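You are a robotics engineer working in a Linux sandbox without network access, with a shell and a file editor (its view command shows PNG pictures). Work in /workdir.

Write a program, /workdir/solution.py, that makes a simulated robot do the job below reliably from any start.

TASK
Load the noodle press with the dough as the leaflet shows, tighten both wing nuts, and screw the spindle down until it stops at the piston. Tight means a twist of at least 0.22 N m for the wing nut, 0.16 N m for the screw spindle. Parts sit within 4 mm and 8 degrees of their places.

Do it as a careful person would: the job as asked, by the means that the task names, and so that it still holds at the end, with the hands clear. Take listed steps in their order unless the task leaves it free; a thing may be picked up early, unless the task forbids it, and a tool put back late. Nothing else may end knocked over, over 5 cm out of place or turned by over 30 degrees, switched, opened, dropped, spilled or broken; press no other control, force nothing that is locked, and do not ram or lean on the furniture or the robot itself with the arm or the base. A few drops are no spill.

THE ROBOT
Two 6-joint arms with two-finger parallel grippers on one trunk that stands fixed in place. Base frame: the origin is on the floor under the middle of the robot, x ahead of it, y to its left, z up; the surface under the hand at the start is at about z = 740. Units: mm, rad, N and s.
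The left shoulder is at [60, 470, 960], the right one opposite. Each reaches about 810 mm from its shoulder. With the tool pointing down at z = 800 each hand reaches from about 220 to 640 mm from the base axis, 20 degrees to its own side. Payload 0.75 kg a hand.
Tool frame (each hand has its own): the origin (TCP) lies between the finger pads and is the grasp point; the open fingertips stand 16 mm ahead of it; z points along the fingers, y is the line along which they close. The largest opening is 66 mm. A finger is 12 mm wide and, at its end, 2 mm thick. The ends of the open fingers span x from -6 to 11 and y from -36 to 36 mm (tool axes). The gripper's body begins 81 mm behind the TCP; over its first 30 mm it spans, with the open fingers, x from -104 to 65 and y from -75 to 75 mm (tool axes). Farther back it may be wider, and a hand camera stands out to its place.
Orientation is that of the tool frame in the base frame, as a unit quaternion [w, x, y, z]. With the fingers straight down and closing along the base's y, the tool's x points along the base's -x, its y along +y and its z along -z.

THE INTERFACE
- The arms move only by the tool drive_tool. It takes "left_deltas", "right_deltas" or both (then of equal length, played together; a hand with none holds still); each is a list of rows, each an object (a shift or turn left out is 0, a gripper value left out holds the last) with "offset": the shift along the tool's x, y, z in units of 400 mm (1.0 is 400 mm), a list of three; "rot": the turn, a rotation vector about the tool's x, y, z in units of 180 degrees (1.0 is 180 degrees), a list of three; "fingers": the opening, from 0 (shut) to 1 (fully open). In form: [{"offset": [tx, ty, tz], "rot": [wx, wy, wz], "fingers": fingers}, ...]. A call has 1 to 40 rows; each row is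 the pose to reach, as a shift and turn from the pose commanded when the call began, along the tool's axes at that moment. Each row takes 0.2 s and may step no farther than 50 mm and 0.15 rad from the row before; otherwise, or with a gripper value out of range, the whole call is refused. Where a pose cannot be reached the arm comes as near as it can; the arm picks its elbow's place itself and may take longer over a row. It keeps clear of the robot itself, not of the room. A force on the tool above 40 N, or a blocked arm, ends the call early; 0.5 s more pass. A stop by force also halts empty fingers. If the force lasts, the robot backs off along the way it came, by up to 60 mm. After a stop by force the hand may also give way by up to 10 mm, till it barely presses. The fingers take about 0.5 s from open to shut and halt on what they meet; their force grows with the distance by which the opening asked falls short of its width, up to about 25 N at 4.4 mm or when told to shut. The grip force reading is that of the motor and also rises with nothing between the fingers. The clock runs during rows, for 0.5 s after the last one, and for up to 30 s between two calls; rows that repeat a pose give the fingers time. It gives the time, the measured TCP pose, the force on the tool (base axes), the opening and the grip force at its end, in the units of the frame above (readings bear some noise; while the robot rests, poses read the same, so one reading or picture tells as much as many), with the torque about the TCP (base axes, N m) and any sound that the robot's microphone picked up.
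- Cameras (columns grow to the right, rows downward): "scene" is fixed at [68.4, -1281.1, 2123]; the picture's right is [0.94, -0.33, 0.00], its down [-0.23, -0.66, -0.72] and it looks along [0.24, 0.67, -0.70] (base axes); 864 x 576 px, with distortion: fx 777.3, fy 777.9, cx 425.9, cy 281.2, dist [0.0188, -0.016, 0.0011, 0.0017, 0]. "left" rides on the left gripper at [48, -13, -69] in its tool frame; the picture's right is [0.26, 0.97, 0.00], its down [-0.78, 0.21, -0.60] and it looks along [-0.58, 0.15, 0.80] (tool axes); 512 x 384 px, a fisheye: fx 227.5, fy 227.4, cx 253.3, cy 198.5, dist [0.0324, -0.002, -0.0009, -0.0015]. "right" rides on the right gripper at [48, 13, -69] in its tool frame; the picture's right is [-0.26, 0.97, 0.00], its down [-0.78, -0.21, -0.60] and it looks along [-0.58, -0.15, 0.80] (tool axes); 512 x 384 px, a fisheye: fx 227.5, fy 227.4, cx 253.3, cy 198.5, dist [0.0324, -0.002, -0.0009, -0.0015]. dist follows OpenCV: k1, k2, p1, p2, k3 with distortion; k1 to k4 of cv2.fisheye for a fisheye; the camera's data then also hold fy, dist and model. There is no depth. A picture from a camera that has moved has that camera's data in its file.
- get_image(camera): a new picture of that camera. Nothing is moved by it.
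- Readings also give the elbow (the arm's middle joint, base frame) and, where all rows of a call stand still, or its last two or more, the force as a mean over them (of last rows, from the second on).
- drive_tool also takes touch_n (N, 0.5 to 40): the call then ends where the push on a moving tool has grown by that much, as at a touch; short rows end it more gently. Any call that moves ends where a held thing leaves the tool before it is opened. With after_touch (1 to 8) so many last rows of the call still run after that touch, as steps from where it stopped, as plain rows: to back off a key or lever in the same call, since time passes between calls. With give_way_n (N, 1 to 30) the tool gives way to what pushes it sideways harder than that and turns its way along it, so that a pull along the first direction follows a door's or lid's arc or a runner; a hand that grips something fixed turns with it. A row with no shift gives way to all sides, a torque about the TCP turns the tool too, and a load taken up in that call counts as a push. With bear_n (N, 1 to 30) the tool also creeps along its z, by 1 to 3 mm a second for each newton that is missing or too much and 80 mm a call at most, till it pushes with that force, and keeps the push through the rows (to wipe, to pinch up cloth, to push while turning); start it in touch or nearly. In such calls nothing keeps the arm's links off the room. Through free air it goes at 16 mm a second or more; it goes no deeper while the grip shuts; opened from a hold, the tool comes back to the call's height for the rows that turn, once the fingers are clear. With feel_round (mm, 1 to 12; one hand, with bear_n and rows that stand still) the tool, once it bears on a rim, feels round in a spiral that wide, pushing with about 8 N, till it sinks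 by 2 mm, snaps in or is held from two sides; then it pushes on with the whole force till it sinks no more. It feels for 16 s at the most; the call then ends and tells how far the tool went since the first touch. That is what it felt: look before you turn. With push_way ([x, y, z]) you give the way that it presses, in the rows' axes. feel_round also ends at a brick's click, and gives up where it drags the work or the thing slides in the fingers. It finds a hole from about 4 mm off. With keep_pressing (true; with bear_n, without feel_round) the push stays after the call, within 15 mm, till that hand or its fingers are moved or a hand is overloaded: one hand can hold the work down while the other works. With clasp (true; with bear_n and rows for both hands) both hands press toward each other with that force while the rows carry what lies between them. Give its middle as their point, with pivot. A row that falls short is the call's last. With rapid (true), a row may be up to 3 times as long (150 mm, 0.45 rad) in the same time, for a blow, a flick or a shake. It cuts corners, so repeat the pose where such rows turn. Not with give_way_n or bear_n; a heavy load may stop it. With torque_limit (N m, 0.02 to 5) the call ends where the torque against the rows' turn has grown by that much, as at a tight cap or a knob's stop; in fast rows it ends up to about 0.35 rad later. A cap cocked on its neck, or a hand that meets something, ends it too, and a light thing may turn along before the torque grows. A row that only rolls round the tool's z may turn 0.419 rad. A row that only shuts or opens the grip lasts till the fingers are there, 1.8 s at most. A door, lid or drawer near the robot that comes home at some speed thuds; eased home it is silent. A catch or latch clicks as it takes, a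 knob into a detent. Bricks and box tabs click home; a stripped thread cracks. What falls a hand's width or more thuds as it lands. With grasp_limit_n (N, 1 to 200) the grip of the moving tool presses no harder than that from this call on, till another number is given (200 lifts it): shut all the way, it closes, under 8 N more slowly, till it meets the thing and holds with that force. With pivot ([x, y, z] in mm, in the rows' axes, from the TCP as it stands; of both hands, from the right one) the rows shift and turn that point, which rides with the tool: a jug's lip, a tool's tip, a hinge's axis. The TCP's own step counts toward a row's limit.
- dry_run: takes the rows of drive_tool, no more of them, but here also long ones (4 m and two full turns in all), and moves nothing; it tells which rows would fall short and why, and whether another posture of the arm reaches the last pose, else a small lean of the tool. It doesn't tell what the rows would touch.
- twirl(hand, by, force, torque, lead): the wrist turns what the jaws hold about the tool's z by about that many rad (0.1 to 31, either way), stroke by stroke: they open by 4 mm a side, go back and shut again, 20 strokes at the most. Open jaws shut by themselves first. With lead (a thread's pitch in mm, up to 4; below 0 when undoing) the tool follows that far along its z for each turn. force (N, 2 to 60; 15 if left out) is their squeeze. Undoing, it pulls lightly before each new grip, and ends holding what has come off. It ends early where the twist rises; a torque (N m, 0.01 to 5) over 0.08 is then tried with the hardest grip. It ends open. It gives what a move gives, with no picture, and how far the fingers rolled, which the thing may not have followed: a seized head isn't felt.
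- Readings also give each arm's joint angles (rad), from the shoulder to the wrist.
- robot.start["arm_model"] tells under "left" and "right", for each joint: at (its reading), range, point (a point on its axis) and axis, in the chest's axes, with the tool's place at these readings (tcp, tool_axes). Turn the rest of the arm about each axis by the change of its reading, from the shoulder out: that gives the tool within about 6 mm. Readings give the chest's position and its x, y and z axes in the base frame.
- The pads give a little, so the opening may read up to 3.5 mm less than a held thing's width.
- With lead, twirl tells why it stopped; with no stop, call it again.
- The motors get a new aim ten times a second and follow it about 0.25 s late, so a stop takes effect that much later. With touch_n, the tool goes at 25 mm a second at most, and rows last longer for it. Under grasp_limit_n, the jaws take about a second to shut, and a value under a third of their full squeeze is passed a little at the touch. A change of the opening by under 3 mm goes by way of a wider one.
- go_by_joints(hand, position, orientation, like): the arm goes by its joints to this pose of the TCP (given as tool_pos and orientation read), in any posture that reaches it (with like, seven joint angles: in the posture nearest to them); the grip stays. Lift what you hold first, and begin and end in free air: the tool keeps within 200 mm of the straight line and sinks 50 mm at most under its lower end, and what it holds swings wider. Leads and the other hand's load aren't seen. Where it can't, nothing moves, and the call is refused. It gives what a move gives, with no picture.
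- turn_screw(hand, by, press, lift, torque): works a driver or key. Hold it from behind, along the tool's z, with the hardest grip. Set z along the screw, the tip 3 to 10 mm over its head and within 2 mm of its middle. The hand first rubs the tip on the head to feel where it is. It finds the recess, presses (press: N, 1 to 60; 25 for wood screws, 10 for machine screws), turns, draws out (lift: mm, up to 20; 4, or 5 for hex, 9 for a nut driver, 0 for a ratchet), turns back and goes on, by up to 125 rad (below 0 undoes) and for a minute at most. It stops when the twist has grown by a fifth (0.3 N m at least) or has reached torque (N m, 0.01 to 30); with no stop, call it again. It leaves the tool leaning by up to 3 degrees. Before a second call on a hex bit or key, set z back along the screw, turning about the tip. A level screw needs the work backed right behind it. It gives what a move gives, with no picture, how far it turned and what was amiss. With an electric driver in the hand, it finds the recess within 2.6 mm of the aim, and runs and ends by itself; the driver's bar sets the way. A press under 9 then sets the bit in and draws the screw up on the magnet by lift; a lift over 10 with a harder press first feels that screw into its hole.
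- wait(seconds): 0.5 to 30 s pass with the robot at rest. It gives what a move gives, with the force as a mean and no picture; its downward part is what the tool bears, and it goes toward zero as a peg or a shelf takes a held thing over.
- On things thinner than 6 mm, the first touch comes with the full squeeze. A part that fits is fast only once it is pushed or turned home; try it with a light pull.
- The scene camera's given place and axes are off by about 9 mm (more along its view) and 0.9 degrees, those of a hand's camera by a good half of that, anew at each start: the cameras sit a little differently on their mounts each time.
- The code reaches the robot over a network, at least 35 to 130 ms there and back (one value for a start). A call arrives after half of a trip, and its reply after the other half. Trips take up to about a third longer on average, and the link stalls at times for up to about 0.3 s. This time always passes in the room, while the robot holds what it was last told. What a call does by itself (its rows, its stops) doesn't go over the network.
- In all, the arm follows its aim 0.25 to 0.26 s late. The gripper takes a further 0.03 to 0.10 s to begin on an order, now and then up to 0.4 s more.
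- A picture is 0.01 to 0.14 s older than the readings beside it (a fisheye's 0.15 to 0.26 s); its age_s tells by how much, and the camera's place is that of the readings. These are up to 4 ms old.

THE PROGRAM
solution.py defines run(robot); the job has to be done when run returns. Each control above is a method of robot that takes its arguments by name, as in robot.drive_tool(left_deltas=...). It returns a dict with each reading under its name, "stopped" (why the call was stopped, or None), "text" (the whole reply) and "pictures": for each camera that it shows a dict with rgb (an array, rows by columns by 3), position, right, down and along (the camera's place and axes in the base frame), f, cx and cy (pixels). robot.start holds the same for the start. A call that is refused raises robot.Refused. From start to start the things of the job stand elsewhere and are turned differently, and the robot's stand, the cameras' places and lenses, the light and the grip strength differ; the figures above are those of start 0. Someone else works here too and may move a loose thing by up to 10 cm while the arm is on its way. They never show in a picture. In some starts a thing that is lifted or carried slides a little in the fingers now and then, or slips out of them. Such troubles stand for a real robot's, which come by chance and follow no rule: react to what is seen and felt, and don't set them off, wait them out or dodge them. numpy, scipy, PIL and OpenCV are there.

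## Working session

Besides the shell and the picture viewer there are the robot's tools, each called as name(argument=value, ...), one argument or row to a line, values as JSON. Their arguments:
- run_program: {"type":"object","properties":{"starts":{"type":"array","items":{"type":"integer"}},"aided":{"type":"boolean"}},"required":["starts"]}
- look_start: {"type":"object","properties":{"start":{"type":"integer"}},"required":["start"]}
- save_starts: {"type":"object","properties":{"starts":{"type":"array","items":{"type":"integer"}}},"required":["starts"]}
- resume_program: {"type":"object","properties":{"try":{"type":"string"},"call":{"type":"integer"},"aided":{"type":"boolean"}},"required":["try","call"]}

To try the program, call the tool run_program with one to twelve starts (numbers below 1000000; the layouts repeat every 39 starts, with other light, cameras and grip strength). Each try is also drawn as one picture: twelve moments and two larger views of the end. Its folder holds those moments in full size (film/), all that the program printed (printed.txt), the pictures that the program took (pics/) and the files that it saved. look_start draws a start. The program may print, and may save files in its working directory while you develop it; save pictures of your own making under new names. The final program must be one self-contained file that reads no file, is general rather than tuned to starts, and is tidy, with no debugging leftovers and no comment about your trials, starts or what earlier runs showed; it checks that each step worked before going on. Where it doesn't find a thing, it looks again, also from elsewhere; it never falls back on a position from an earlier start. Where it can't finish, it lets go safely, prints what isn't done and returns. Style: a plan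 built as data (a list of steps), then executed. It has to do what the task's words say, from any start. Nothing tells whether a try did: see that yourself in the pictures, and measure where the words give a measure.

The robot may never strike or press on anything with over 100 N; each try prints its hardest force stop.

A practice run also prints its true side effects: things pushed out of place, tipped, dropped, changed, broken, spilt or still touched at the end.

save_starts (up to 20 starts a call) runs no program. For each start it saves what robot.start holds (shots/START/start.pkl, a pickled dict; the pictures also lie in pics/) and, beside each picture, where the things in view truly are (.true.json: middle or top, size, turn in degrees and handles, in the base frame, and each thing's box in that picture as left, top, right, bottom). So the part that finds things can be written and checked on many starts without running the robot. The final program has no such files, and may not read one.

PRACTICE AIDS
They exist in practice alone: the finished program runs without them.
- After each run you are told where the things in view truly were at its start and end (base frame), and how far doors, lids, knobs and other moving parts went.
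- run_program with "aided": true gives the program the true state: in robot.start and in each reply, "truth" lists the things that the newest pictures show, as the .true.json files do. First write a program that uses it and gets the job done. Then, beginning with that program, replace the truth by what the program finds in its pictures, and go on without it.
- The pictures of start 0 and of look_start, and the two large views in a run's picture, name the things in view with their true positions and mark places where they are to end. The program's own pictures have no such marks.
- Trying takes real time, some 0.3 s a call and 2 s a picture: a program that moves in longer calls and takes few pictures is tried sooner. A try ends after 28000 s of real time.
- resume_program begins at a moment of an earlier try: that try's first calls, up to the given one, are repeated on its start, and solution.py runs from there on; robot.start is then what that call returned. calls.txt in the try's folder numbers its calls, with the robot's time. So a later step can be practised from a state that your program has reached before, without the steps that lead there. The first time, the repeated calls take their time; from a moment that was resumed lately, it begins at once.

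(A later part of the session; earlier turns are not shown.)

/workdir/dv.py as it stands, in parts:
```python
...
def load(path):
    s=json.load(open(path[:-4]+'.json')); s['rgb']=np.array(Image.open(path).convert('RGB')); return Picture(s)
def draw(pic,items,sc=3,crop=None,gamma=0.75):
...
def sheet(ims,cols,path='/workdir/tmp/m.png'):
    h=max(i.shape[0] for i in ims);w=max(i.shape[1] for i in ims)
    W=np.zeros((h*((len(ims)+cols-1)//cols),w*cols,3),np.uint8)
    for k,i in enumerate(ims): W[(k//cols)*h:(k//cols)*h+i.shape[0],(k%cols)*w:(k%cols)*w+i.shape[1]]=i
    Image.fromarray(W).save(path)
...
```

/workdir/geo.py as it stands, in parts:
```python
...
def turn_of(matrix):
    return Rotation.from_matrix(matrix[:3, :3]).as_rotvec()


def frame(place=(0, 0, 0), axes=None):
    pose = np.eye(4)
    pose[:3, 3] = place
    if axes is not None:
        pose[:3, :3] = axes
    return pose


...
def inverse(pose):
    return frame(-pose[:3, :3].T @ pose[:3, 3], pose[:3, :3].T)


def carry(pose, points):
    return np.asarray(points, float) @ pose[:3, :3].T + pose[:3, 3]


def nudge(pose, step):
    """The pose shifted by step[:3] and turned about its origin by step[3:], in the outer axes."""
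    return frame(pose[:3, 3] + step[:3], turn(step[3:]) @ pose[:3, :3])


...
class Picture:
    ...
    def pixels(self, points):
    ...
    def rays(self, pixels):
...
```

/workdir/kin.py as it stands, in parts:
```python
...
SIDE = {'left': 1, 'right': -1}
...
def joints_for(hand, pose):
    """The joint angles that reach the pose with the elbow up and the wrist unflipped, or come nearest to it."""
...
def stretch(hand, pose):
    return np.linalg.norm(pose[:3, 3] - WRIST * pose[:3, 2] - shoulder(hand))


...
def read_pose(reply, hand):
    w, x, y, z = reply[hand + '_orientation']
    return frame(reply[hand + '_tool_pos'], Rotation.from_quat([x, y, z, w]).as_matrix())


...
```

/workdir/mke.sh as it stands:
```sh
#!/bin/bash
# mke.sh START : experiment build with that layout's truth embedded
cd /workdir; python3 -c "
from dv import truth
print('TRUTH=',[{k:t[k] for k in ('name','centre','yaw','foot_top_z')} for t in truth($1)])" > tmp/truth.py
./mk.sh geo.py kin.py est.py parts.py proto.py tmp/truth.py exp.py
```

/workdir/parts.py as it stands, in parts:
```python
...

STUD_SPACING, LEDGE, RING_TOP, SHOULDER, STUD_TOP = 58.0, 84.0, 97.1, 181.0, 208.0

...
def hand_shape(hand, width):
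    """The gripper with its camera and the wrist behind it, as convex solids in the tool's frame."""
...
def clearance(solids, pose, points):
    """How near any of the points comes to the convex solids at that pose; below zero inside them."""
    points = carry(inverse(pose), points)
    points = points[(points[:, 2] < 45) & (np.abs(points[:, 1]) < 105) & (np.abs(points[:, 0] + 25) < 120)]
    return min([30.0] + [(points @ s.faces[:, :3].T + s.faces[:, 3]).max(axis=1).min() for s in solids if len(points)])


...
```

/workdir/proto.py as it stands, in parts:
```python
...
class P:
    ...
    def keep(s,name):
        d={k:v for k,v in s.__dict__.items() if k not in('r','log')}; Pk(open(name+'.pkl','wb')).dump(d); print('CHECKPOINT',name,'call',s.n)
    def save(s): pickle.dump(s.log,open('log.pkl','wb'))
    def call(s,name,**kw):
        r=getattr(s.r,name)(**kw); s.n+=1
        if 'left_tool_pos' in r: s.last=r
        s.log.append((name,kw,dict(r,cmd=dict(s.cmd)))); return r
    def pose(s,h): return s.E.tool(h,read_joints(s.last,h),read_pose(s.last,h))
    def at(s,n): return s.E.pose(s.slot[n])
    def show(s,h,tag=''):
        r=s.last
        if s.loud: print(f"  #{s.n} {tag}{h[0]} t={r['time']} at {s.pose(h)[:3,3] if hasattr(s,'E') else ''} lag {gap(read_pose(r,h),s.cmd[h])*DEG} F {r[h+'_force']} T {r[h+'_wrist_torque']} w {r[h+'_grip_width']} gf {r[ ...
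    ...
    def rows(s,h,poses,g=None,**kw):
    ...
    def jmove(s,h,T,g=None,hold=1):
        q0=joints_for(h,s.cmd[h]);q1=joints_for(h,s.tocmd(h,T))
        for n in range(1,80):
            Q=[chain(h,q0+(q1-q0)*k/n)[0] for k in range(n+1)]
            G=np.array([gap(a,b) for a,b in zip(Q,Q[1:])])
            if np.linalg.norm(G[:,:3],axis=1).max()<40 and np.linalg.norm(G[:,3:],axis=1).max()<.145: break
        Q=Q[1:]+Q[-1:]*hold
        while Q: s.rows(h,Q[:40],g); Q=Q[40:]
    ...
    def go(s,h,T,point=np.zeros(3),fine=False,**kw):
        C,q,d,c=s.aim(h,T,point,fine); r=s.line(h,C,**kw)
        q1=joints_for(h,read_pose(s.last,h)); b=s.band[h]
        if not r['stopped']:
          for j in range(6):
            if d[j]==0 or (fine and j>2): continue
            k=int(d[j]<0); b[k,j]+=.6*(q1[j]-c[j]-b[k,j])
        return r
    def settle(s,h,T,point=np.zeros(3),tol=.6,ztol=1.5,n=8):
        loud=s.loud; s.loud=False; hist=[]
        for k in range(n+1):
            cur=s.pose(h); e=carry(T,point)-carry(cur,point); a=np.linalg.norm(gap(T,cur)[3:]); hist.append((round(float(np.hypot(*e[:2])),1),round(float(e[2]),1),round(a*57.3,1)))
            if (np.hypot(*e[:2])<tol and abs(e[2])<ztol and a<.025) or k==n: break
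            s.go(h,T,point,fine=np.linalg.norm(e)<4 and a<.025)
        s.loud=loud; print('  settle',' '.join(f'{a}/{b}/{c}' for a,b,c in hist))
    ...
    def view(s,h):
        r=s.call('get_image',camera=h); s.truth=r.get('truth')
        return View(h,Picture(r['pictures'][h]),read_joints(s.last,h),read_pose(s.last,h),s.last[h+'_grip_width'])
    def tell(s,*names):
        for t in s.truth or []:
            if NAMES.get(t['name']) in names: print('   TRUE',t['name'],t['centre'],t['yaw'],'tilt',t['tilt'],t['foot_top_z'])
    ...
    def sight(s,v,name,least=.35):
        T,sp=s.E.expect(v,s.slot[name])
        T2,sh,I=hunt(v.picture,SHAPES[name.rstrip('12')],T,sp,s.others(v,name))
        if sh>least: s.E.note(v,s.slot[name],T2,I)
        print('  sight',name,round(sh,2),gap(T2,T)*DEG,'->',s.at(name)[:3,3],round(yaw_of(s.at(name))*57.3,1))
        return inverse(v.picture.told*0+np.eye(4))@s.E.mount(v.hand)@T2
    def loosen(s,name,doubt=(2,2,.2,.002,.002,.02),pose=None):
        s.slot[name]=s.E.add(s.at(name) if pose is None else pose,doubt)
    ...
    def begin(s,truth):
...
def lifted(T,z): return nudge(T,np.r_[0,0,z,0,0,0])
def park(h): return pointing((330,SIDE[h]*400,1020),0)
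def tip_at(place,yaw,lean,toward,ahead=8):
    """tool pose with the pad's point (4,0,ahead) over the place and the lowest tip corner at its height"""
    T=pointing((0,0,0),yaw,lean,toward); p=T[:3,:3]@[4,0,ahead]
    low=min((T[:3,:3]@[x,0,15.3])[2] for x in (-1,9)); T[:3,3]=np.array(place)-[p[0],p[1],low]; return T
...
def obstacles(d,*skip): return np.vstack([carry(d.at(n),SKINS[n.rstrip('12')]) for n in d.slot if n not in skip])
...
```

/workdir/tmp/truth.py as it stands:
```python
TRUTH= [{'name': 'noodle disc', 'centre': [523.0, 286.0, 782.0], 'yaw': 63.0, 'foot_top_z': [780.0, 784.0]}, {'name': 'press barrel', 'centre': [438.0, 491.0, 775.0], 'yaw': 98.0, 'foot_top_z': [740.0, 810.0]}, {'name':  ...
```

View /workdir/start0/pics/000_scene.png

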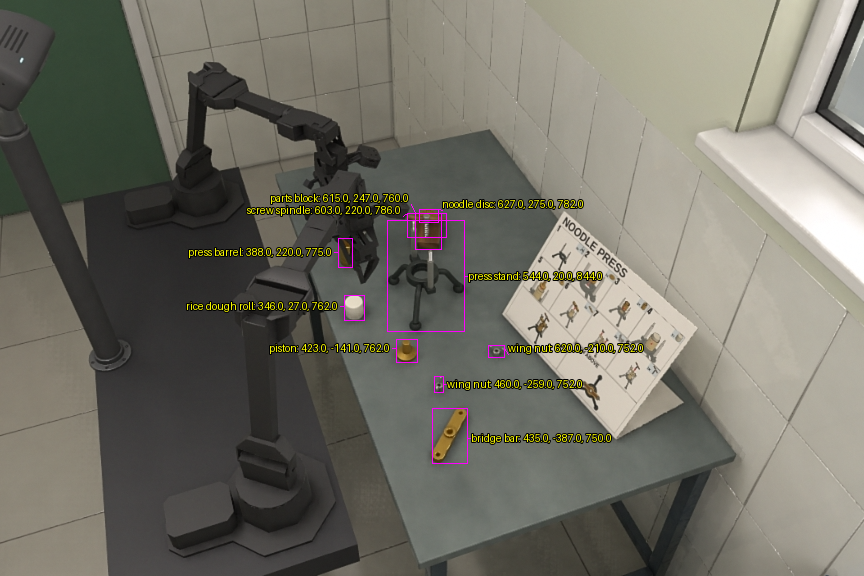

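```bash
cd /workdir; cat tmp/lay.py; python3 tmp/lay.py; ls runs shots/0 shots/0/pics; cat shots/0/pics/000_scene.true.json | head -c 3000
```

```text
import json,glob,numpy as np
import pickle
for s in range(39):
    th={}
    for c in ['scene','left','right']:
        t=json.load(open(f'shots/{s}/pics/000_{c}.true.json'))['things']
        for x in t: th[(x['name'],tuple(x['centre']))]=x
    st=pickle.load(open(f'shots/{s}/start.pkl','rb'))
    print(s,' | '.join(f"{k[0].split()[-1]} {int(k[1][0])},{int(k[1][1])},{int(k[1][2])} y{int(v['yaw'])}" for k,v in sorted(th.items())), st['pictures']['scene']['position'])
0 bar 435,-387,750 y45 | disc 627,275,782 y66 | block 615,247,760 y-114 | piston 423,-141,762 y-70 | barrel 388,220,775 y83 | stand 544,20,844 y-90 | roll 346,27,762 y26 | spindle 603,220,786 y-24 | saucer 420,340,745 y90 | nut 460,-259,752 y53 | nut 620,-210,752 y143 [   68.4 -1281.1  2123. ]
1 bar 508,-220,750 y95 | disc 487,247,782 y130 | block 506,224,760 y-50 | piston 392,-276,762 y-158 | barrel 327,129,775 y129 | stand 494,20,844 y-90 | roll 341,29,762 y-78 | spindle 525,201,786 y40 | saucer 370,340,745 y90 | nut 389,-364,752 y-179 | nut 539,-337,752 y48 [  97.  -760.5 1515. ]
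2 bar 503,-269,750 y-60 | disc 570,303,782 y62 | block 556,277,760 y-118 | piston 406,-92,762 y101 | barrel 413,220,775 y-110 | stand 544,20,844 y-90 | roll 399,147,762 y-94 | spindle 542,250,786 y-28 | saucer 420,340,745 y90 | nut 337,-368,752 y-71 | nut 418,-337,752 y36 [-276.3  390.  1420.8]
3 bar 424,-135,750 y-98 | disc 539,385,782 y100 | piston 350,-127,762 y-49 | barrel 467,226,775 y136 | stand 544,70,844 y-90 | roll 570,233,762 y-19 | spindle 549,326,786 y10 | nut 336,-247,752 y-180 | nut 399,-320,752 y-151 [ 255.2 -760.5 1411.2]
4 bar 461,-400,750 y159 | leaflet 673,-211,873 y-85 | disc 559,244,782 y63 | block 545,217,760 y-117 | piston 316,-261,762 y74 | barrel 441,329,775 y-95 | stand 444,-30,844 y-90 | roll 290,-57,762 y172 | spindle 531,190,786 y-27 | saucer 320,290,745 y90 | nut 362,-321,752 y179 | nut 515,-182,752 y-90 [   74.3 -1115.1  1607.6]
5 bar 595,-193,750 y163 | disc 493,342,782 y113 | block 504,315,760 y-67 | piston 311,-89,762 y-38 | barrel 341,63,775 y-8 | stand 494,20,844 y-90 | roll 545,449,762 y86 | spindle 516,287,786 y23 | saucer 370,340,745 y90 | nut 351,-340,752 y-25 | nut 435,-256,752 y56 [ 256.2 -582.3 1696.9]
6 bar 303,-178,750 y91 | leaflet 661,-362,873 y-85 | disc 576,330,782 y102 | block 583,301,760 y-78 | piston 411,-186,762 y-58 | barrel 316,149,775 y85 | stand 494,20,844 y-90 | roll 414,474,762 y160 | spindle 589,271,786 y12 | saucer 370,340,745 y90 | nut 328,-446,752 y155 | nut 465,-265,752 y-166 [-675.3  841.5 2129.5]
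7 bar 566,-223,750 y87 | disc 669,189,782 y80 | piston 299,-62,762 y-105 | barrel 319,46,775 y-153 | stand 494,20,844 y-90 | roll 341,171,762 y-100 | spindle 659,130,786 y-10 | saucer 370,340,745 y90 | nut 435,-252,752 y123 | nut 492,-168,752 y7 [ 261.8 -879.2 1445.4]
8 bar 370,-188,750 y-177 | leaflet 699,-178,873 y-86 | disc 523,286,782 y63 | block 510,260,760 y-117 | piston 277,12,762 y-149 | barrel 438,491,775 y98 | stand 444,70,844 y-90 | roll 304,146,762 y-131 | spindle 496,233,786 y-27 | saucer 320,390,745 y90 | nut 475,-69,752 y38 | nut 527,-277,752 y167 [ -311.6 -1142.8  1973.1]
9 bar 350,-358,750 y-18 | leaflet 660,-308,873 y-91 | disc 621,295,782 y73 | piston 335,-66,762 y175 | barrel 676,128,775 y99 | stand 494,20,844 y-90 | roll 300,405,762 y-106 | spindle 603,238,786 y-17 | saucer 370,340,745 y90 | nut 416,-193,752 y-3 | nut 520,-266,752 y129 [  13.4 -733.3 2002.8]
10 bar 495,-201,750 y-2 | disc 698,292,782 y114 | piston 375,-99,762 y-122 | barrel 337,254,775 y60 | stand 544,70,844 y-90 | roll 434,240,762 y8 | spindle 722,237,786 y24 | saucer 420,390,745 y90 | nut 383,-204,752 y158 | nut 564,-269,752 y-142 [ 282.4 -558.6 1636.9]
11 bar 502,-243,750 y-33 | disc 532,307,782 y77 | block 525,278,760 y-103 | piston 382,-236,762 y52 | barrel 325,92,775 y-157 | stand 494,20,844 y-90 | roll 645,89,762 y5 | spindle 518,248,786 y-13 | saucer 370,340,745 y90 | nut 309,-189,752 y142 | nut 513,-333,752 y100 [ 229.4 -652.2 1513. ]
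12 bar 621,-164,750 y112 | disc 578,323,782 y53 | block 560,299,760 y-127 | piston 351,7,762 y-110 | barrel 412,279,775 y-74 | stand 544,70,844 y-90 | roll 363,129,762 y-165 | spindle 542,275,786 y-37 | saucer 420,390,745 y90 | nut 360,-224,752 y-166 | nut 509,-169,752 y-65 [ 166.5  677.1 1525.9]
13 bar 539,-227,750 y-43 | disc 630,325,782 y61 | block 616,299,760 y-119 | piston 392,-40,762 y145 | barrel 344,69,775 y-165 | stand 544,70,844 y-90 | roll 404,258,762 y-145 | spindle 601,273,786 y-29 | saucer 420,390,745 y90 | nut 323,-237,752 y-159 | nut 405,-138,752 y-121 [ 370.9  980.5 1792.7]
14 bar 296,-57,750 y-78 | disc 542,307,782 y65 | piston 349,-181,762 y144 | barrel 631,148,775 y-167 | stand 494,20,844 y-90 | roll 298,231,762 y-134 | spindle 517,253,786 y-25 | nut 350,-288,752 y157 | nut 402,-384,752 y160 [ 169.7 1127.7 1985.1]
15 bar 531,-308,750 y-3 | disc 651,116,782 y99 | block 655,86,760 y-81 | piston 316,-275,762 y4 | barrel 313,89,775 y-159 | stand 494,-30,844 y-90 | roll 454,427,762 y-39 | spindle 660,57,786 y9 | saucer 370,290,745 y90 | nut 301,-474,752 y-105 | nut 443,-356,752 y12 [ 190.3  558.4 1742.9]
16 bar 522,-355,750 y117 | disc 550,204,782 y117 | block 563,177,760 y-63 | piston 327,-211,762 y66 | barrel 343,-52,775 y82 | stand 494,-80,844 y-90 | roll 333,103,762 y120 | spindle 576,150,786 y27 | saucer 370,240,745 y90 | nut 298,-321,752 y-8 | nut 430,-317,752 y55 [ 323.6 -854.9 1465.5]
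17 bar 523,-366,750 y68 | disc 450,264,782 y89 | block 449,234,760 y-91 | piston 283,28,762 y-160 | barrel 580,138,775 y95 | stand 444,20,844 y-90 | roll 379,437,762 y9 | spindle 448,204,786 y-1 | saucer 320,340,745 y90 | nut 343,-148,752 y-87 | nut 358,-208,752 y18 [-453.5 -716.2 1683.1]
18 bar 635,-307,750 y128 | disc 634,195,782 y83 | piston 507,-248,762 y-11 | barrel 355,-1,775 y-155 | stand 544,-30,844 y-90 | roll 538,328,762 y-180 | spindle 627,135,786 y-7 | saucer 420,290,745 y90 | nut 406,-159,752 y102 | nut 444,-304,752 y47 [-133.  -841.2 2257.8]
19 bar 583,-331,750 y144 | disc 546,228,782 y125 | block 563,204,760 y-55 | piston 357,-143,762 y-87 | barrel 376,-15,775 y12 | stand 544,-30,844 y-90 | roll 359,104,762 y162 | spindle 581,179,786 y35 | saucer 420,290,745 y90 | nut 396,-343,752 y63 | nut 486,-239,752 y-160 [ 233.7 -798.  1576.6]
20 bar 468,-213,750 y109 | disc 474,293,782 y74 | block 466,264,760 y-106 | piston 306,-60,762 y5 | barrel 287,199,775 y27 | stand 444,20,844 y-90 | roll 433,444,762 y47 | spindle 458,235,786 y-16 | saucer 320,340,745 y90 | nut 363,-224,752 y159 | nut 376,-321,752 y-135 [-691.7  983.4 1937.6]
21 bar 478,-220,750 y121 | disc 548,270,782 y92 | block 548,240,760 y-88 | piston 305,-191,762 y-10 | barrel 289,69,775 y38 | stand 444,-30,844 y-90 | roll 350,422,762 y-100 | spindle 549,210,786 y2 | saucer 320,290,745 y90 | nut 308,-272,752 y23 | nut 418,-345,752 y45 [ 242.9 -677.9 1562.9]
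22 bar 529,-346,750 y-171 | disc 567,311,782 y83 | piston 303,-202,762 y95 | barrel 350,116,775 y73 | stand 494,20,844 y-90 | roll 347,-51,762 y-177 | spindle 559,251,786 y-7 | saucer 370,340,745 y90 | nut 343,-294,752 y72 | nut 481,-191,752 y139 [  36.4   70.1 2198.6]
23 bar 564,-207,750 y-75 | disc 513,396,782 y85 | block 511,366,760 y-95 | piston 308,-32,762 y-14 | barrel 448,241,775 y-52 | stand 494,70,844 y-90 | roll 312,205,762 y-45 | spindle 508,336,786 y-5 | saucer 370,390,745 y90 | nut 274,-192,752 y67 | nut 533,-89,752 y164 [-633.3 -902.6 1960.4]
24 bar 353,-267,750 y124 | leaflet 734,-160,873 y-86 | disc 539,322,782 y115 | block 551,294,760 y-65 | piston 298,-62,762 y62 | barrel 318,76,775 y102 | stand 494,70,844 y-90 | roll 504,460,762 y-137 | spindle 564,267,786 y25 | saucer 370,390,745 y90 | nut 443,-254,752 y70 | nut 532,-323,752 y129 [  15.    99.6 2197. ]
25 bar 566,-222,750 y94 | disc 543,225,782 y86 | block 541,195,760 y-94 | piston 483,-188,762 y0 | barrel 691,114,775 y-109 | stand 544,-30,844 y-90 | roll 654,335,762 y71 | spindle 539,165,786 y-4 | saucer 420,290,745 y90 | nut 333,-355,752 y-95 | nut 445,-290,752 y39 [ 322.5 -614.2 1711.7]
26 bar 567,-193,750 y99 | disc 526,434,782 y68 | block 515,406,760 y-112 | piston 287,-162,762 y-142 | barrel 338,124,775 y-49 | stand 494,120,844 y-90 | roll 651,265,762 y178 | spindle 504,378,786 y-22 | saucer 370,440,745 y90 | nut 461,-72,752 y71 | nut 500,-311,752 y-108 [  55.5 -540.1 1952.3]
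27 bar 552,-508,750 y152 | leaflet 794,-307,873 y-97 | disc 605,245,782 y60 | block 590,219,760 y-120 | piston 385,-173,762 y121 | barrel 426,99,775 y-38 | stand 544,-80,844 y-90 | roll 381,-83,762 y-74 | spindle 575,193,786 y-30 | saucer 420,240,745 y90 | nut 371,-293,752 y33 | nut 452,-322,752 y42 [ 198.2 -653.2 1707.2]
28 bar 525,-264,750 y-9 | disc 498,335,782 y96 | block 501,305,760 y-84 | piston 284,-67,762 y7 | barrel 304,30,775 y40 | stand 494,20,844 y-90 | roll 627,162,762 y159 | spindle 505,275,786 y6 | saucer 370,340,745 y90 | nut 276,-181,752 y-16 | nut 393,-423,752 y172 [-108.6  483.4 1984.2]
29 bar 657,-239,750 y-90 | disc 605,294,782 y75 | block 597,265,760 y-105 | piston 497,-212,762 y-148 | barrel 362,58,775 y-92 | stand 594,20,844 y-90 | roll 450,17,762 y35 | spindle 589,236,786 y-15 | saucer 470,340,745 y90 | nut 478,-347,752 y-65 | nut 527,-137,752 y-24 [ 329.1 -744.1 1459.8]
30 bar 530,-282,750 y121 | disc 487,322,782 y107 | block 496,293,760 y-73 | piston 511,-113,762 y56 | barrel 391,271,775 y-12 | stand 494,70,844 y-90 | roll 299,497,762 y-12 | spindle 505,264,786 y17 | saucer 370,390,745 y90 | nut 369,-144,752 y-42 | nut 385,-314,752 y32 [ 144.4 -806.6 1478.6]
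31 bar 485,-288,750 y-66 | disc 637,231,782 y94 | block 640,201,760 y-86 | piston 305,-117,762 y90 | barrel 542,176,775 y-4 | stand 494,20,844 y-90 | roll 486,429,762 y-175 | spindle 642,171,786 y4 | saucer 370,340,745 y90 | nut 308,-344,752 y105 | nut 369,-189,752 y25 [-402.4  983.3 2149.6]
32 bar 507,-153,750 y124 | disc 644,332,782 y60 | block 629,306,760 y-120 | piston 398,-13,762 y92 | barrel 322,331,775 y-21 | stand 544,120,844 y-90 | roll 457,269,762 y-10 | spindle 615,280,786 y-30 | saucer 420,440,745 y90 | nut 337,-227,752 y100 | nut 350,-146,752 y-142 [-281.1  407.8 1460.4]
33 bar 600,-175,750 y-49 | disc 632,303,782 y117 | block 646,276,760 y-63 | piston 363,-62,762 y122 | barrel 472,229,775 y8 | stand 544,20,844 y-90 | roll 399,104,762 y-114 | spindle 660,249,786 y27 | saucer 420,340,745 y90 | nut 332,-219,752 y23 | nut 416,-305,752 y-116 [ 156.5 -782.7 1515.4]
34 bar 624,-190,750 y-121 | disc 610,344,782 y96 | piston 427,-148,762 y-167 | barrel 432,7,775 y81 | stand 594,70,844 y-90 | roll 414,121,762 y3 | spindle 617,284,786 y6 | nut 485,-355,752 y140 | nut 497,-193,752 y-14 [ 345.1  505.6 1638.6]
35 bar 446,-324,750 y-3 | disc 648,314,782 y119 | piston 459,-99,762 y-13 | barrel 415,-7,775 y-67 | stand 594,20,844 y-90 | roll 397,212,762 y-165 | spindle 677,261,786 y29 | nut 490,-216,752 y-82 | nut 564,-348,752 y109 [ 251.8  713.2 1403.9]
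36 bar 462,-277,750 y22 | leaflet 685,-344,873 y-92 | disc 523,251,782 y91 | block 524,221,760 y-89 | piston 296,-188,762 y164 | barrel 347,-52,775 y-53 | stand 494,20,844 y-90 | roll 484,385,762 y-49 | spindle 525,191,786 y1 | saucer 370,340,745 y90 | nut 348,-329,752 y-110 | nut 434,-127,752 y59 [-414.4 -808.  1723.4]
37 bar 581,-198,750 y61 | disc 576,388,782 y68 | block 565,360,760 y-112 | piston 339,-118,762 y-88 | barrel 347,239,775 y145 | stand 494,70,844 y-90 | roll 359,47,762 y-112 | spindle 553,332,786 y-22 | saucer 370,390,745 y90 | nut 328,-43,752 y-6 | nut 363,-272,752 y-128 [-100.2  941.4 2308.7]
38 bar 500,-208,750 y-152 | disc 648,213,782 y85 | piston 377,-212,762 y-156 | barrel 324,71,775 y119 | stand 544,-30,844 y-90 | roll 510,371,762 y-33 | spindle 642,154,786 y-5 | saucer 420,290,745 y90 | nut 342,-360,752 y157 | nut 596,-357,752 y-76 [ 293.8 -595.3 1746.1]
runs:
003_start35
004_start0
005_start8
006_start0
006_start16
006_start35
006_start8
007_start35
008_start0
009_start8
010_start8
011_start8
012_start8
013_start8
014_start8
015_start0
015_start8
016_start8
017_start8

shots/0:
pics
start.pkl

shots/0/pics:
000_left.json
000_left.png
000_left.true.json
000_right.json
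000_right.png
000_right.true.json
000_scene.json
000_scene.png
000_scene.true.json
{"time_s": 0.0, "things": [{"name": "noodle disc", "centre": [627.0, 275.0, 782.0], "size": [53.0, 53.0, 4.0], "yaw": 66.0, "tilt": 0, "foot_top_z": [780.0, 784.0], "box": [419, 209, 438, 222]}, {"name": "press barrel", "centre": [388.0, 220.0, 775.0], "size": [54.0, 54.0, 70.0], "yaw": 83.0, "tilt": 0, "foot_top_z": [740.0, 810.0], "box": [338, 238, 352, 267]}, {"name": "rice dough roll", "centre": [346.0, 27.0, 762.0], "size": [44.0, 44.0, 45.0], "yaw": 26.0, "tilt": 0, "foot_top_z": [740.0, 785.0], "box": [344, 295, 364, 320]}, {"name": "piston", "centre": [423.0, -141.0, 762.0], "size": [48.0, 48.0, 45.0], "yaw": -70.0, "tilt": 0, "foot_top_z": [740.0, 785.0], "box": [396, 339, 417, 362]}, {"name": "bridge bar", "centre": [435.0, -387.0, 750.0], "size": [142.0, 26.0, 20.0], "yaw": 45.0, "tilt": 0, "foot_top_z": [740.0, 760.0], "box": [432, 408, 467, 463]}, {"name": "wing nut", "centre": [460.0, -259.0, 752.0], "size": [38.0, 18.0, 24.0], "yaw": 53.0, "tilt": 0, "foot_top_z": [740.0, 764.0], "box": [434, 376, 443, 392]}, {"name": "wing nut", "centre": [620.0, -210.0, 752.0], "size": [38.0, 18.0, 24.0], "yaw": 143.0, "tilt": 0, "foot_top_z": [740.0, 764.0], "box": [488, 345, 504, 357]}, {"name": "screw spindle", "centre": [603.0, 220.0, 786.0], "size": [100.0, 19.0, 91.0], "yaw": -24.0, "tilt": 0, "foot_top_z": [740.0, 831.0], "box": [407, 213, 446, 237]}, {"name": "press stand", "centre": [544.0, 20.0, 844.0], "size": [198.0, 175.0, 208.0], "yaw": -90.0, "tilt": 0, "foot_top_z": [740.0, 948.0], "box": [387, 220, 464, 331]}, {"name": "steel saucer", "centre": [420.0, 340.0, 745.0], "size": [104.0, 101.0, 10.0], "yaw": 90.0, "tilt": 0, "foot_top_z": [740.0, 750.0]}, {"name": "parts block",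 "centre": [615.0, 247.0, 760.0], "size": [120.0, 70.0, 40.0], "yaw": -114.0, "tilt": 0, "foot_top_z": [740.0, 780.0], "box": [415, 213, 441, 249]}]}
```

```bash
cd /workdir; cat > tmp/plate.py <<'E'
import sys; sys.path.insert(0,'/workdir')
from dv import *
ims=[]
for s in (0,8,13,20,22,23):
    pic=load(f'shots/{s}/pics/000_scene.png'); C=inverse(pic.told)
    items=[]
    for z,col in ((835,(255,0,0)),(870,(0,255,0))):
        L=np.array([[200,y,z] for y in np.arange(-700,701,20)]+[[x,k*640,z] for x in np.arange(-200,201,20) for k in (-1,1)])
        items.append((pic.pixels(carry(C,L)),col))
    ims.append(draw(pic,items,sc=1,gamma=.6))
sheet(ims,2)
pic=load('shots/0/pics/000_scene.png')
for px in ((357,545),(240,169),(84,198)):
    r=pic.told[:3,:3]@pic.rays([px])[0]
    print(px,[ (pic.told[:3,3]+r*(z-pic.told[2,3])/r[2]).round() for z in (800,835,870)])
E
python3 tmp/plate.py
```

```text
(357, 545) [array([ 175., -604.,  800.]), array([ 172., -622.,  835.]), array([ 169., -640.,  870.])]
(240, 169) [array([170., 606., 800.]), array([167., 556., 835.]), array([165., 506., 870.])]
(84, 198) [array([-255.,  615.,  800.]), array([-246.,  565.,  835.]), array([-238.,  515.,  870.])]
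```

View /workdir/tmp/m.png

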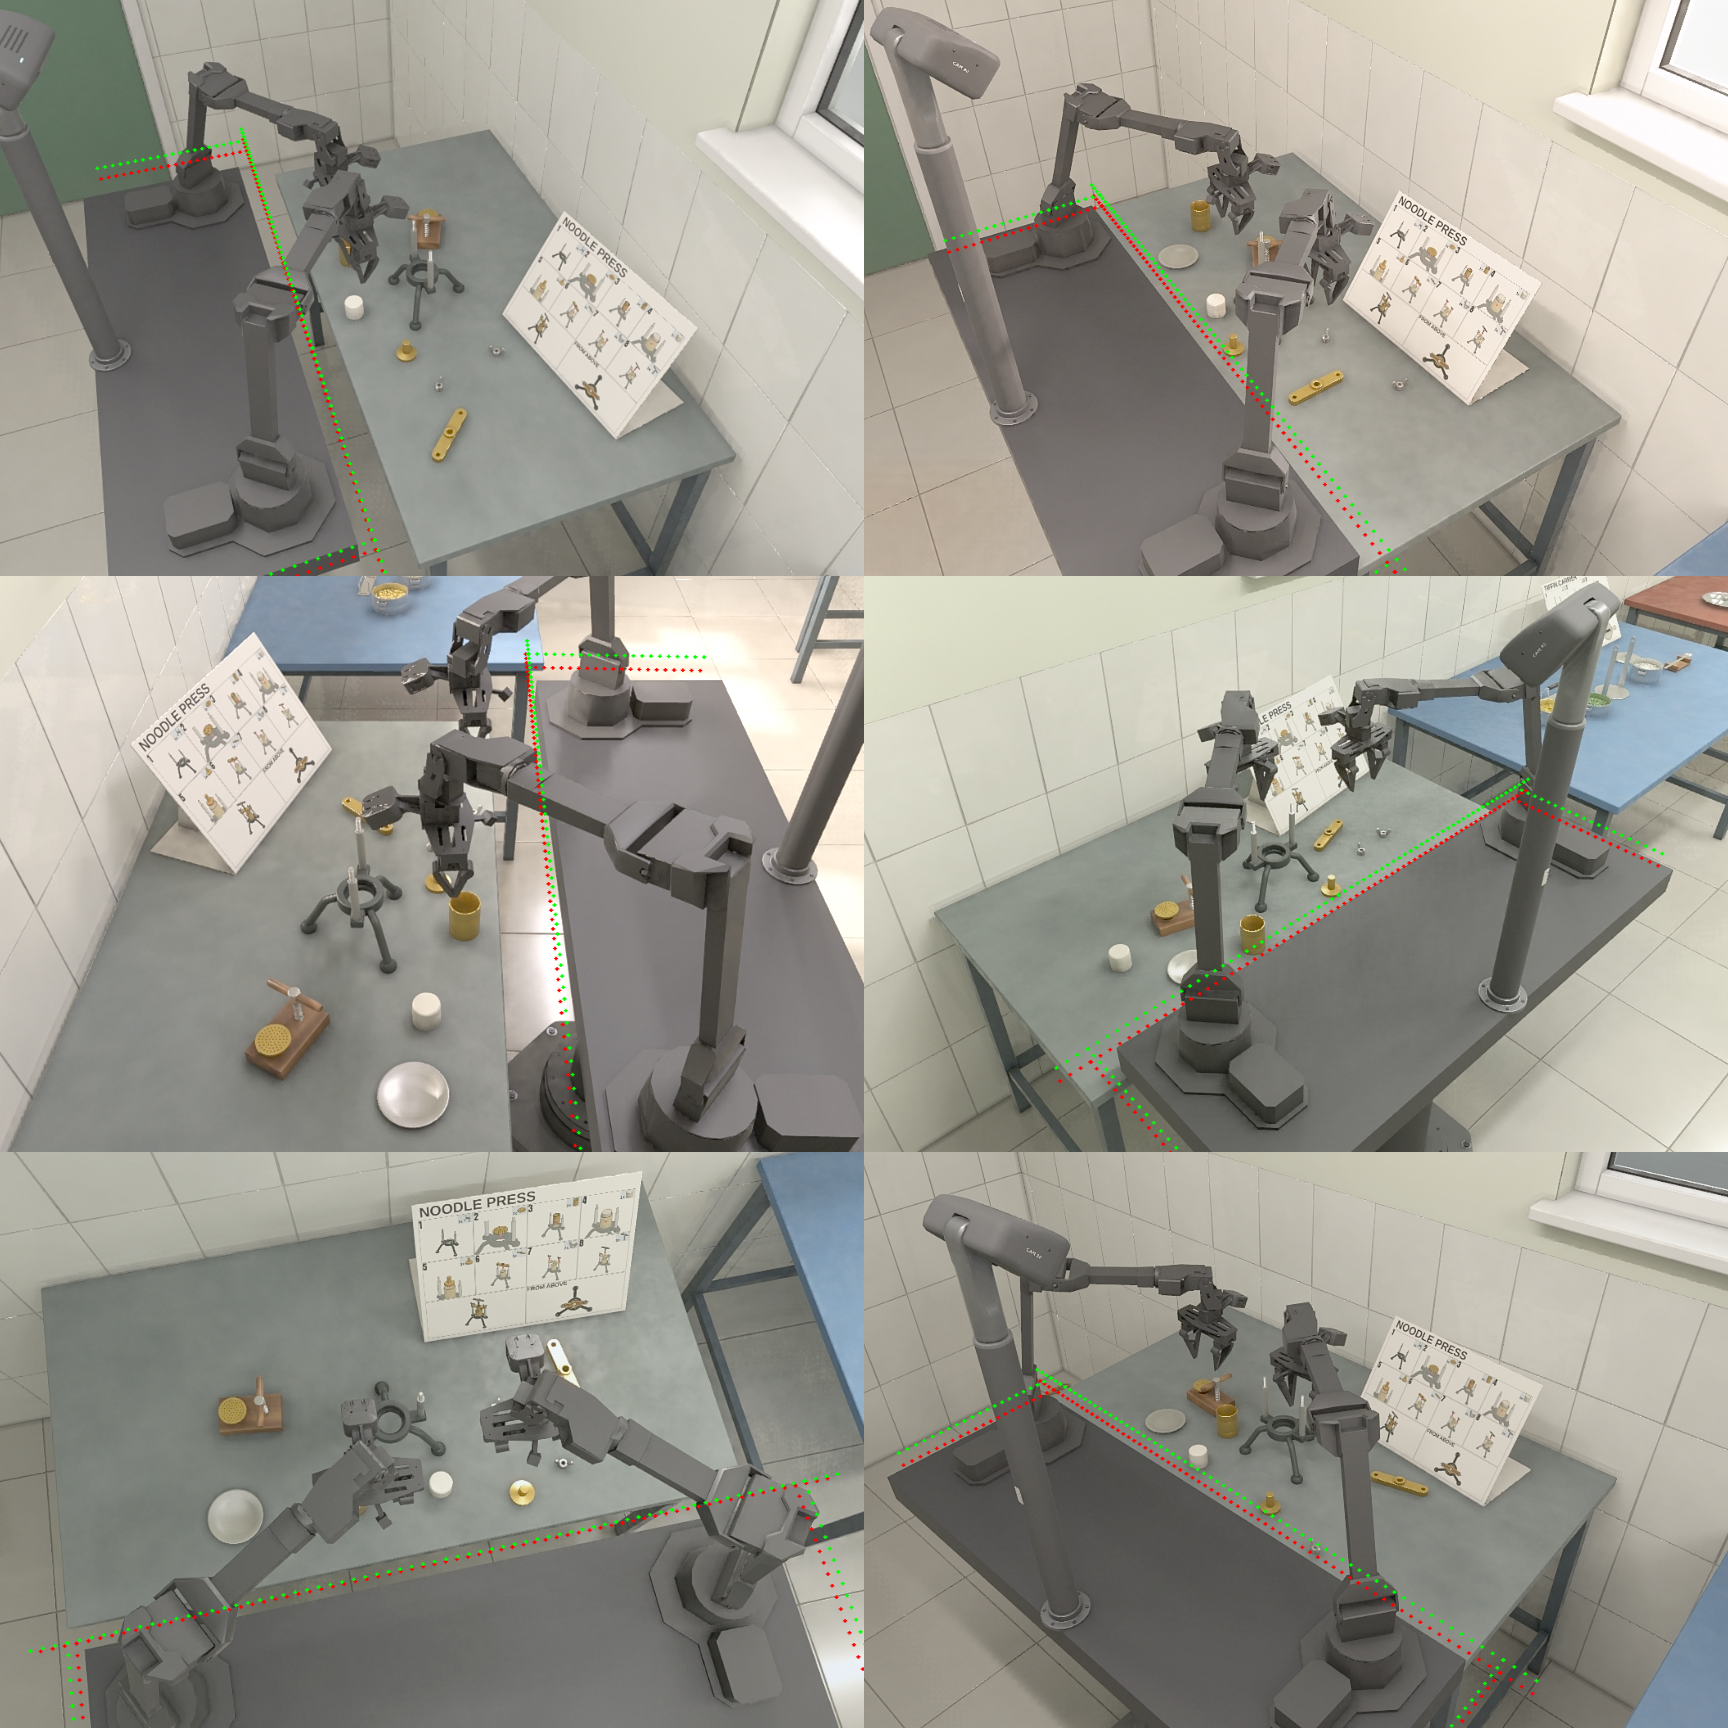

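```bash
cd /workdir
sed -i 's/STUD_SPACING, LEDGE, RING_TOP, SHOULDER, STUD_TOP = 58.0, 84.0/STUD_SPACING, LEDGE, RING_TOP, SHOULDER, STUD_TOP = 58.0, 83.0/' parts.py
cat >> proto.py <<'E'
def rows2(s,paths,g=None,**kw):
    arg={}
    for h,poses in paths.items():
        T0=s.cmd[h]; rows=[]
        for T in poses:
            D=inverse(T0)@T; row=dict(offset=list(D[:3,3]/400),rot=list(turn_of(D)/math.pi))
            if g is not None: row['fingers']=float(g)
            rows.append(row)
        s.cmd[h]=poses[-1]; arg[h+'_deltas']=rows
    r=s.call('drive_tool',**arg,**kw)
    for h in paths:
        if 'commanded pose is now the measured one' in (r['stopped'] or ''): s.cmd[h]=read_pose(r,h)
        s.show(h)
def by2(s,v,n,hold=1): rows2(s,{h:[nudge(s.cmd[h],np.r_[v,0,0,0]*min(k,n)/n) for k in range(1,n+1+hold)] for h in SIDE})
def back(T,d): return T@frame((0,0,-d))
E
cat > exp.py <<'E'
def run(robot):
    d=P(robot)
    try:
        d.loud=False; d.begin(TRUTH); d.keep('cal'); d.loud=True
        S=d.at('stand'); G={}
        for h in SIDE:
            k=SIDE[h]; a=-k*R(65)
            T=tip_at(carry(S,(0,58*k,135)),a+math.pi,R(55),a,6); G[h]=T
            print(h,'stretch',stretch(h,T),'room',clearance(hand_shape(h,36),T,obstacles(d)),joints_for(h,T))
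            if abs(joints_for(h,T)[5])>2.9: T=tip_at(carry(S,(0,58*k,135)),a,R(55),a,6); G[h]=T; print('unflipped',clearance(hand_shape(h,36),T,obstacles(d)),joints_for(h,T))
            d.jmove(h,lifted(back(T,60),50),36/66); d.go(h,back(T,40),hold=1); d.sight(d.view(h),'stand'); d.go(h,back(T,10),step=10); d.settle(h,T,tol=1.2,ztol=3)
        rows2(d,{h:[d.cmd[h]]*3 for h in SIDE},0); d.view('left'); d.tell('stand'); d.keep('posts')
        for k in range(4): by2(d,Z*10,2,2); d.view('left'); d.tell('stand')
        by2(d,(-10,-70,0),7,2); d.view('left'); d.tell('stand'); d.call('get_image',camera='scene')
        for k in range(2): by2(d,-Z*20,4,2); d.view('left'); d.tell('stand')
        rows2(d,{h:[d.cmd[h]]*3 for h in SIDE},36/66)
        rows2(d,{h:[back(d.cmd[h],10*k) for k in range(1,6)] for h in SIDE})
        d.loosen('stand',(5,5,.2,.002,.002,.05),nudge(S,np.r_[-10,-70,0,0,0,0]))
        d.loud=False
        for h in SIDE: d.sight(d.view(h),'stand'); d.jmove(h,lifted(d.pose(h),80)); d.sight(d.view(h),'stand'); d.jmove(h,park(h))
        d.tell('stand'); d.keep('moved')
    finally: d.save()
E
./mke.sh 4
```

```text
(no output)
```

run_program(
  starts=[4],
  aided=true,
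)

```text
start 4: the program ran to its end; ended at 78 s after 55 calls; force stops 0; side effects: none; picture: runs/018_start4/film.png
truly, at the start (base frame, mm): noodle disc middle [559.0, 244.0, 782.0], turned 63.0 degrees; press barrel middle [441.0, 329.0, 775.0], turned -95.0 degrees; rice dough roll middle [290.0, -57.0, 762.0], turned 172.0 degrees; piston middle [316.0, -261.0, 762.0], turned 74.0 degrees; bridge bar middle [461.0, -400.0, 750.0], turned 159.0 degrees; wing nut middle [515.0, -182.0, 752.0], turned -90.0 degrees; wing nut middle [362.0, -321.0, 752.0], turned 179.0 degrees; screw spindle middle [531.0, 190.0, 786.0], turned -27.0 degrees; press stand middle [444.0, -30.0, 844.0], turned -90.0 degrees; steel saucer middle [320.0, 290.0, 745.0], turned 90.0 degrees; parts block middle [545.0, 217.0, 760.0], turned -117.0 degrees; leaflet middle [673.0, -211.0, 873.0], turned -85.0 degrees
truly, at the end (base frame, mm): noodle disc middle [559.0, 244.0, 782.0], turned 63.0 degrees; press barrel middle [441.0, 329.0, 775.0], turned -95.0 degrees; rice dough roll middle [290.0, -57.0, 762.0], turned 172.0 degrees; piston middle [316.0, -261.0, 762.0], turned 74.0 degrees; bridge bar middle [461.0, -400.0, 750.0], turned 159.0 degrees; wing nut middle [515.0, -182.0, 752.0], turned -90.0 degrees; wing nut middle [362.0, -321.0, 752.0], turned 179.0 degrees; screw spindle middle [531.0, 190.0, 786.0], turned -27.0 degrees; steel saucer middle [320.0, 290.0, 745.0], turned 90.0 degrees; press stand middle [436.0, -99.0, 844.0], turned -89.0 degrees; parts block middle [545.0, 217.0, 760.0], turned -117.0 degrees; leaflet middle [673.0, -211.0, 873.0], turned -85.0 degrees
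-29.0, 844.0] -89.0 tilt 0 [740.0, 948.0]
  #37 l t=55.0 at [407.55  32.12 893.33] lag [ -9.93   1.   -29.65   2.1    2.39  -0.69] F [4.2, -5.3, -13.0] T [0.0, 0.06, 0.07] w 13.5 gf 29.7  
  #37 r t=55.0 at [405.11 -90.45 892.72] lag [-12.48   2.42 -33.21  -2.9    2.73   1.43] F [0.3, 4.0, -13.8] T [0.16, 0.0, 0.04] w 11.6 gf 30.2  
   TRUE press stand [435.0, -28.0, 850.0] -89.0 tilt 1 [745.0, 956.0]
  #39 l t=57.5 at [402.07 -33.38 908.83] lag [ -5.13   5.5  -14.85   1.38   1.34  -0.23] F [-3.5, 3.2, -5.0] T [0.02, 0.12, 0.03] w 13.5 gf 30.5  
  #39 r t=57.5 at [ 401.23 -156.68  905.81] lag [ -7.48   5.92 -21.11  -1.74   2.     1.18] F [6.3, 6.8, -12.6] T [0.02, 0.05, -0.15] w 11.6 gf 30.1  
   TRUE press stand [430.0, -93.0, 864.0] -89.0 tilt 3 [755.0, 973.0]
  #42 l t=59.6 at [404.4  -36.67 895.51] lag [-2.53  2.4  -8.15  0.81  0.42 -0.27] F [0.1, -1.1, -5.8] T [0.04, -0.01, -0.05] w 13.5 gf 29.7  
  #42 r t=59.6 at [ 401.87 -159.18  897.98] lag [-5.38  2.92 -8.71 -1.48  0.37  1.04] F [-0.3, 3.2, -5.6] T [-0.07, 0.01, -0.05] w 11.6 gf 29.7  
   TRUE press stand [433.0, -98.0, 854.0] -89.0 tilt 1 [748.0, 960.0]
  #44 l t=61.5 at [408.05 -38.38 885.99] lag [ 1.37  0.9   2.35 -0.05 -0.37  0.21] F [-2.7, 5.7, 4.5] T [0.09, -0.06, 0.02] w 13.5 gf 30.0  
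  #44 r t=61.5 at [ 404.67 -161.11  886.57] lag [-0.68  0.32  0.29 -0.45 -0.48  0.4 ] F [-2.7, -2.1, 1.7] T [-0.17, 0.04, 0.07] w 11.6 gf 30.3  
   TRUE press stand [436.0, -99.0, 844.0] -89.0 tilt 0 [740.0, 948.0]
  #46 l t=63.5 at [408.73 -38.89 886.99] lag [ 2.07  0.4   3.35 -0.27 -0.53  0.17] F [-0.2, 0.3, -0.1] T [0.0, -0.03, 0.02] w 35.7 gf 0.0  
  #46 r t=63.5 at [ 405.63 -161.03  887.41] lag [ 0.32  0.22  1.19 -0.15 -0.34  0.02] F [-0.6, -0.7, 1.6] T [0.05, 0.04, 0.07] w 36.5 gf 0.1  
  #47 l t=65.3 at [387.07  -5.14 906.58] lag [-2.1  -3.13 -5.46  0.42  0.19 -0.02] F [3.1, -5.5, -3.8] T [0.01, -0.05, 0.01] w 35.7 gf 0.0  
  #47 r t=65.3 at [ 390.2  -198.72  910.53] lag [ 2.06  1.9  -1.75 -0.35 -0.35  0.31] F [4.1, 2.2, -3.1] T [-0.05, -0.09, -0.06] w 36.5 gf 0.1  
  sight stand 0.77 [-2.12  0.55 -0.43  0.16 -0.99 -1.9 ] -> [410.75 -99.82 740.07] 1.5
  sight stand 0.77 [-0.95  0.6   0.36 -0.19 -0.26 -0.  ] -> [410.88 -99.79 740.06] 1.5
  sight stand 0.16 [ 5.59  6.26 -0.62 -0.56  0.38 -0.24] -> [410.88 -99.79 740.06] 1.5
  sight stand 0.18 [-0.83  6.55  1.82 -0.25  0.21 -0.12] -> [410.88 -99.79 740.06] 1.5
   TRUE press stand [436.0, -99.0, 844.0] -89.0 tilt 0 [740.0, 948.0]
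CHECKPOINT moved call 55
```

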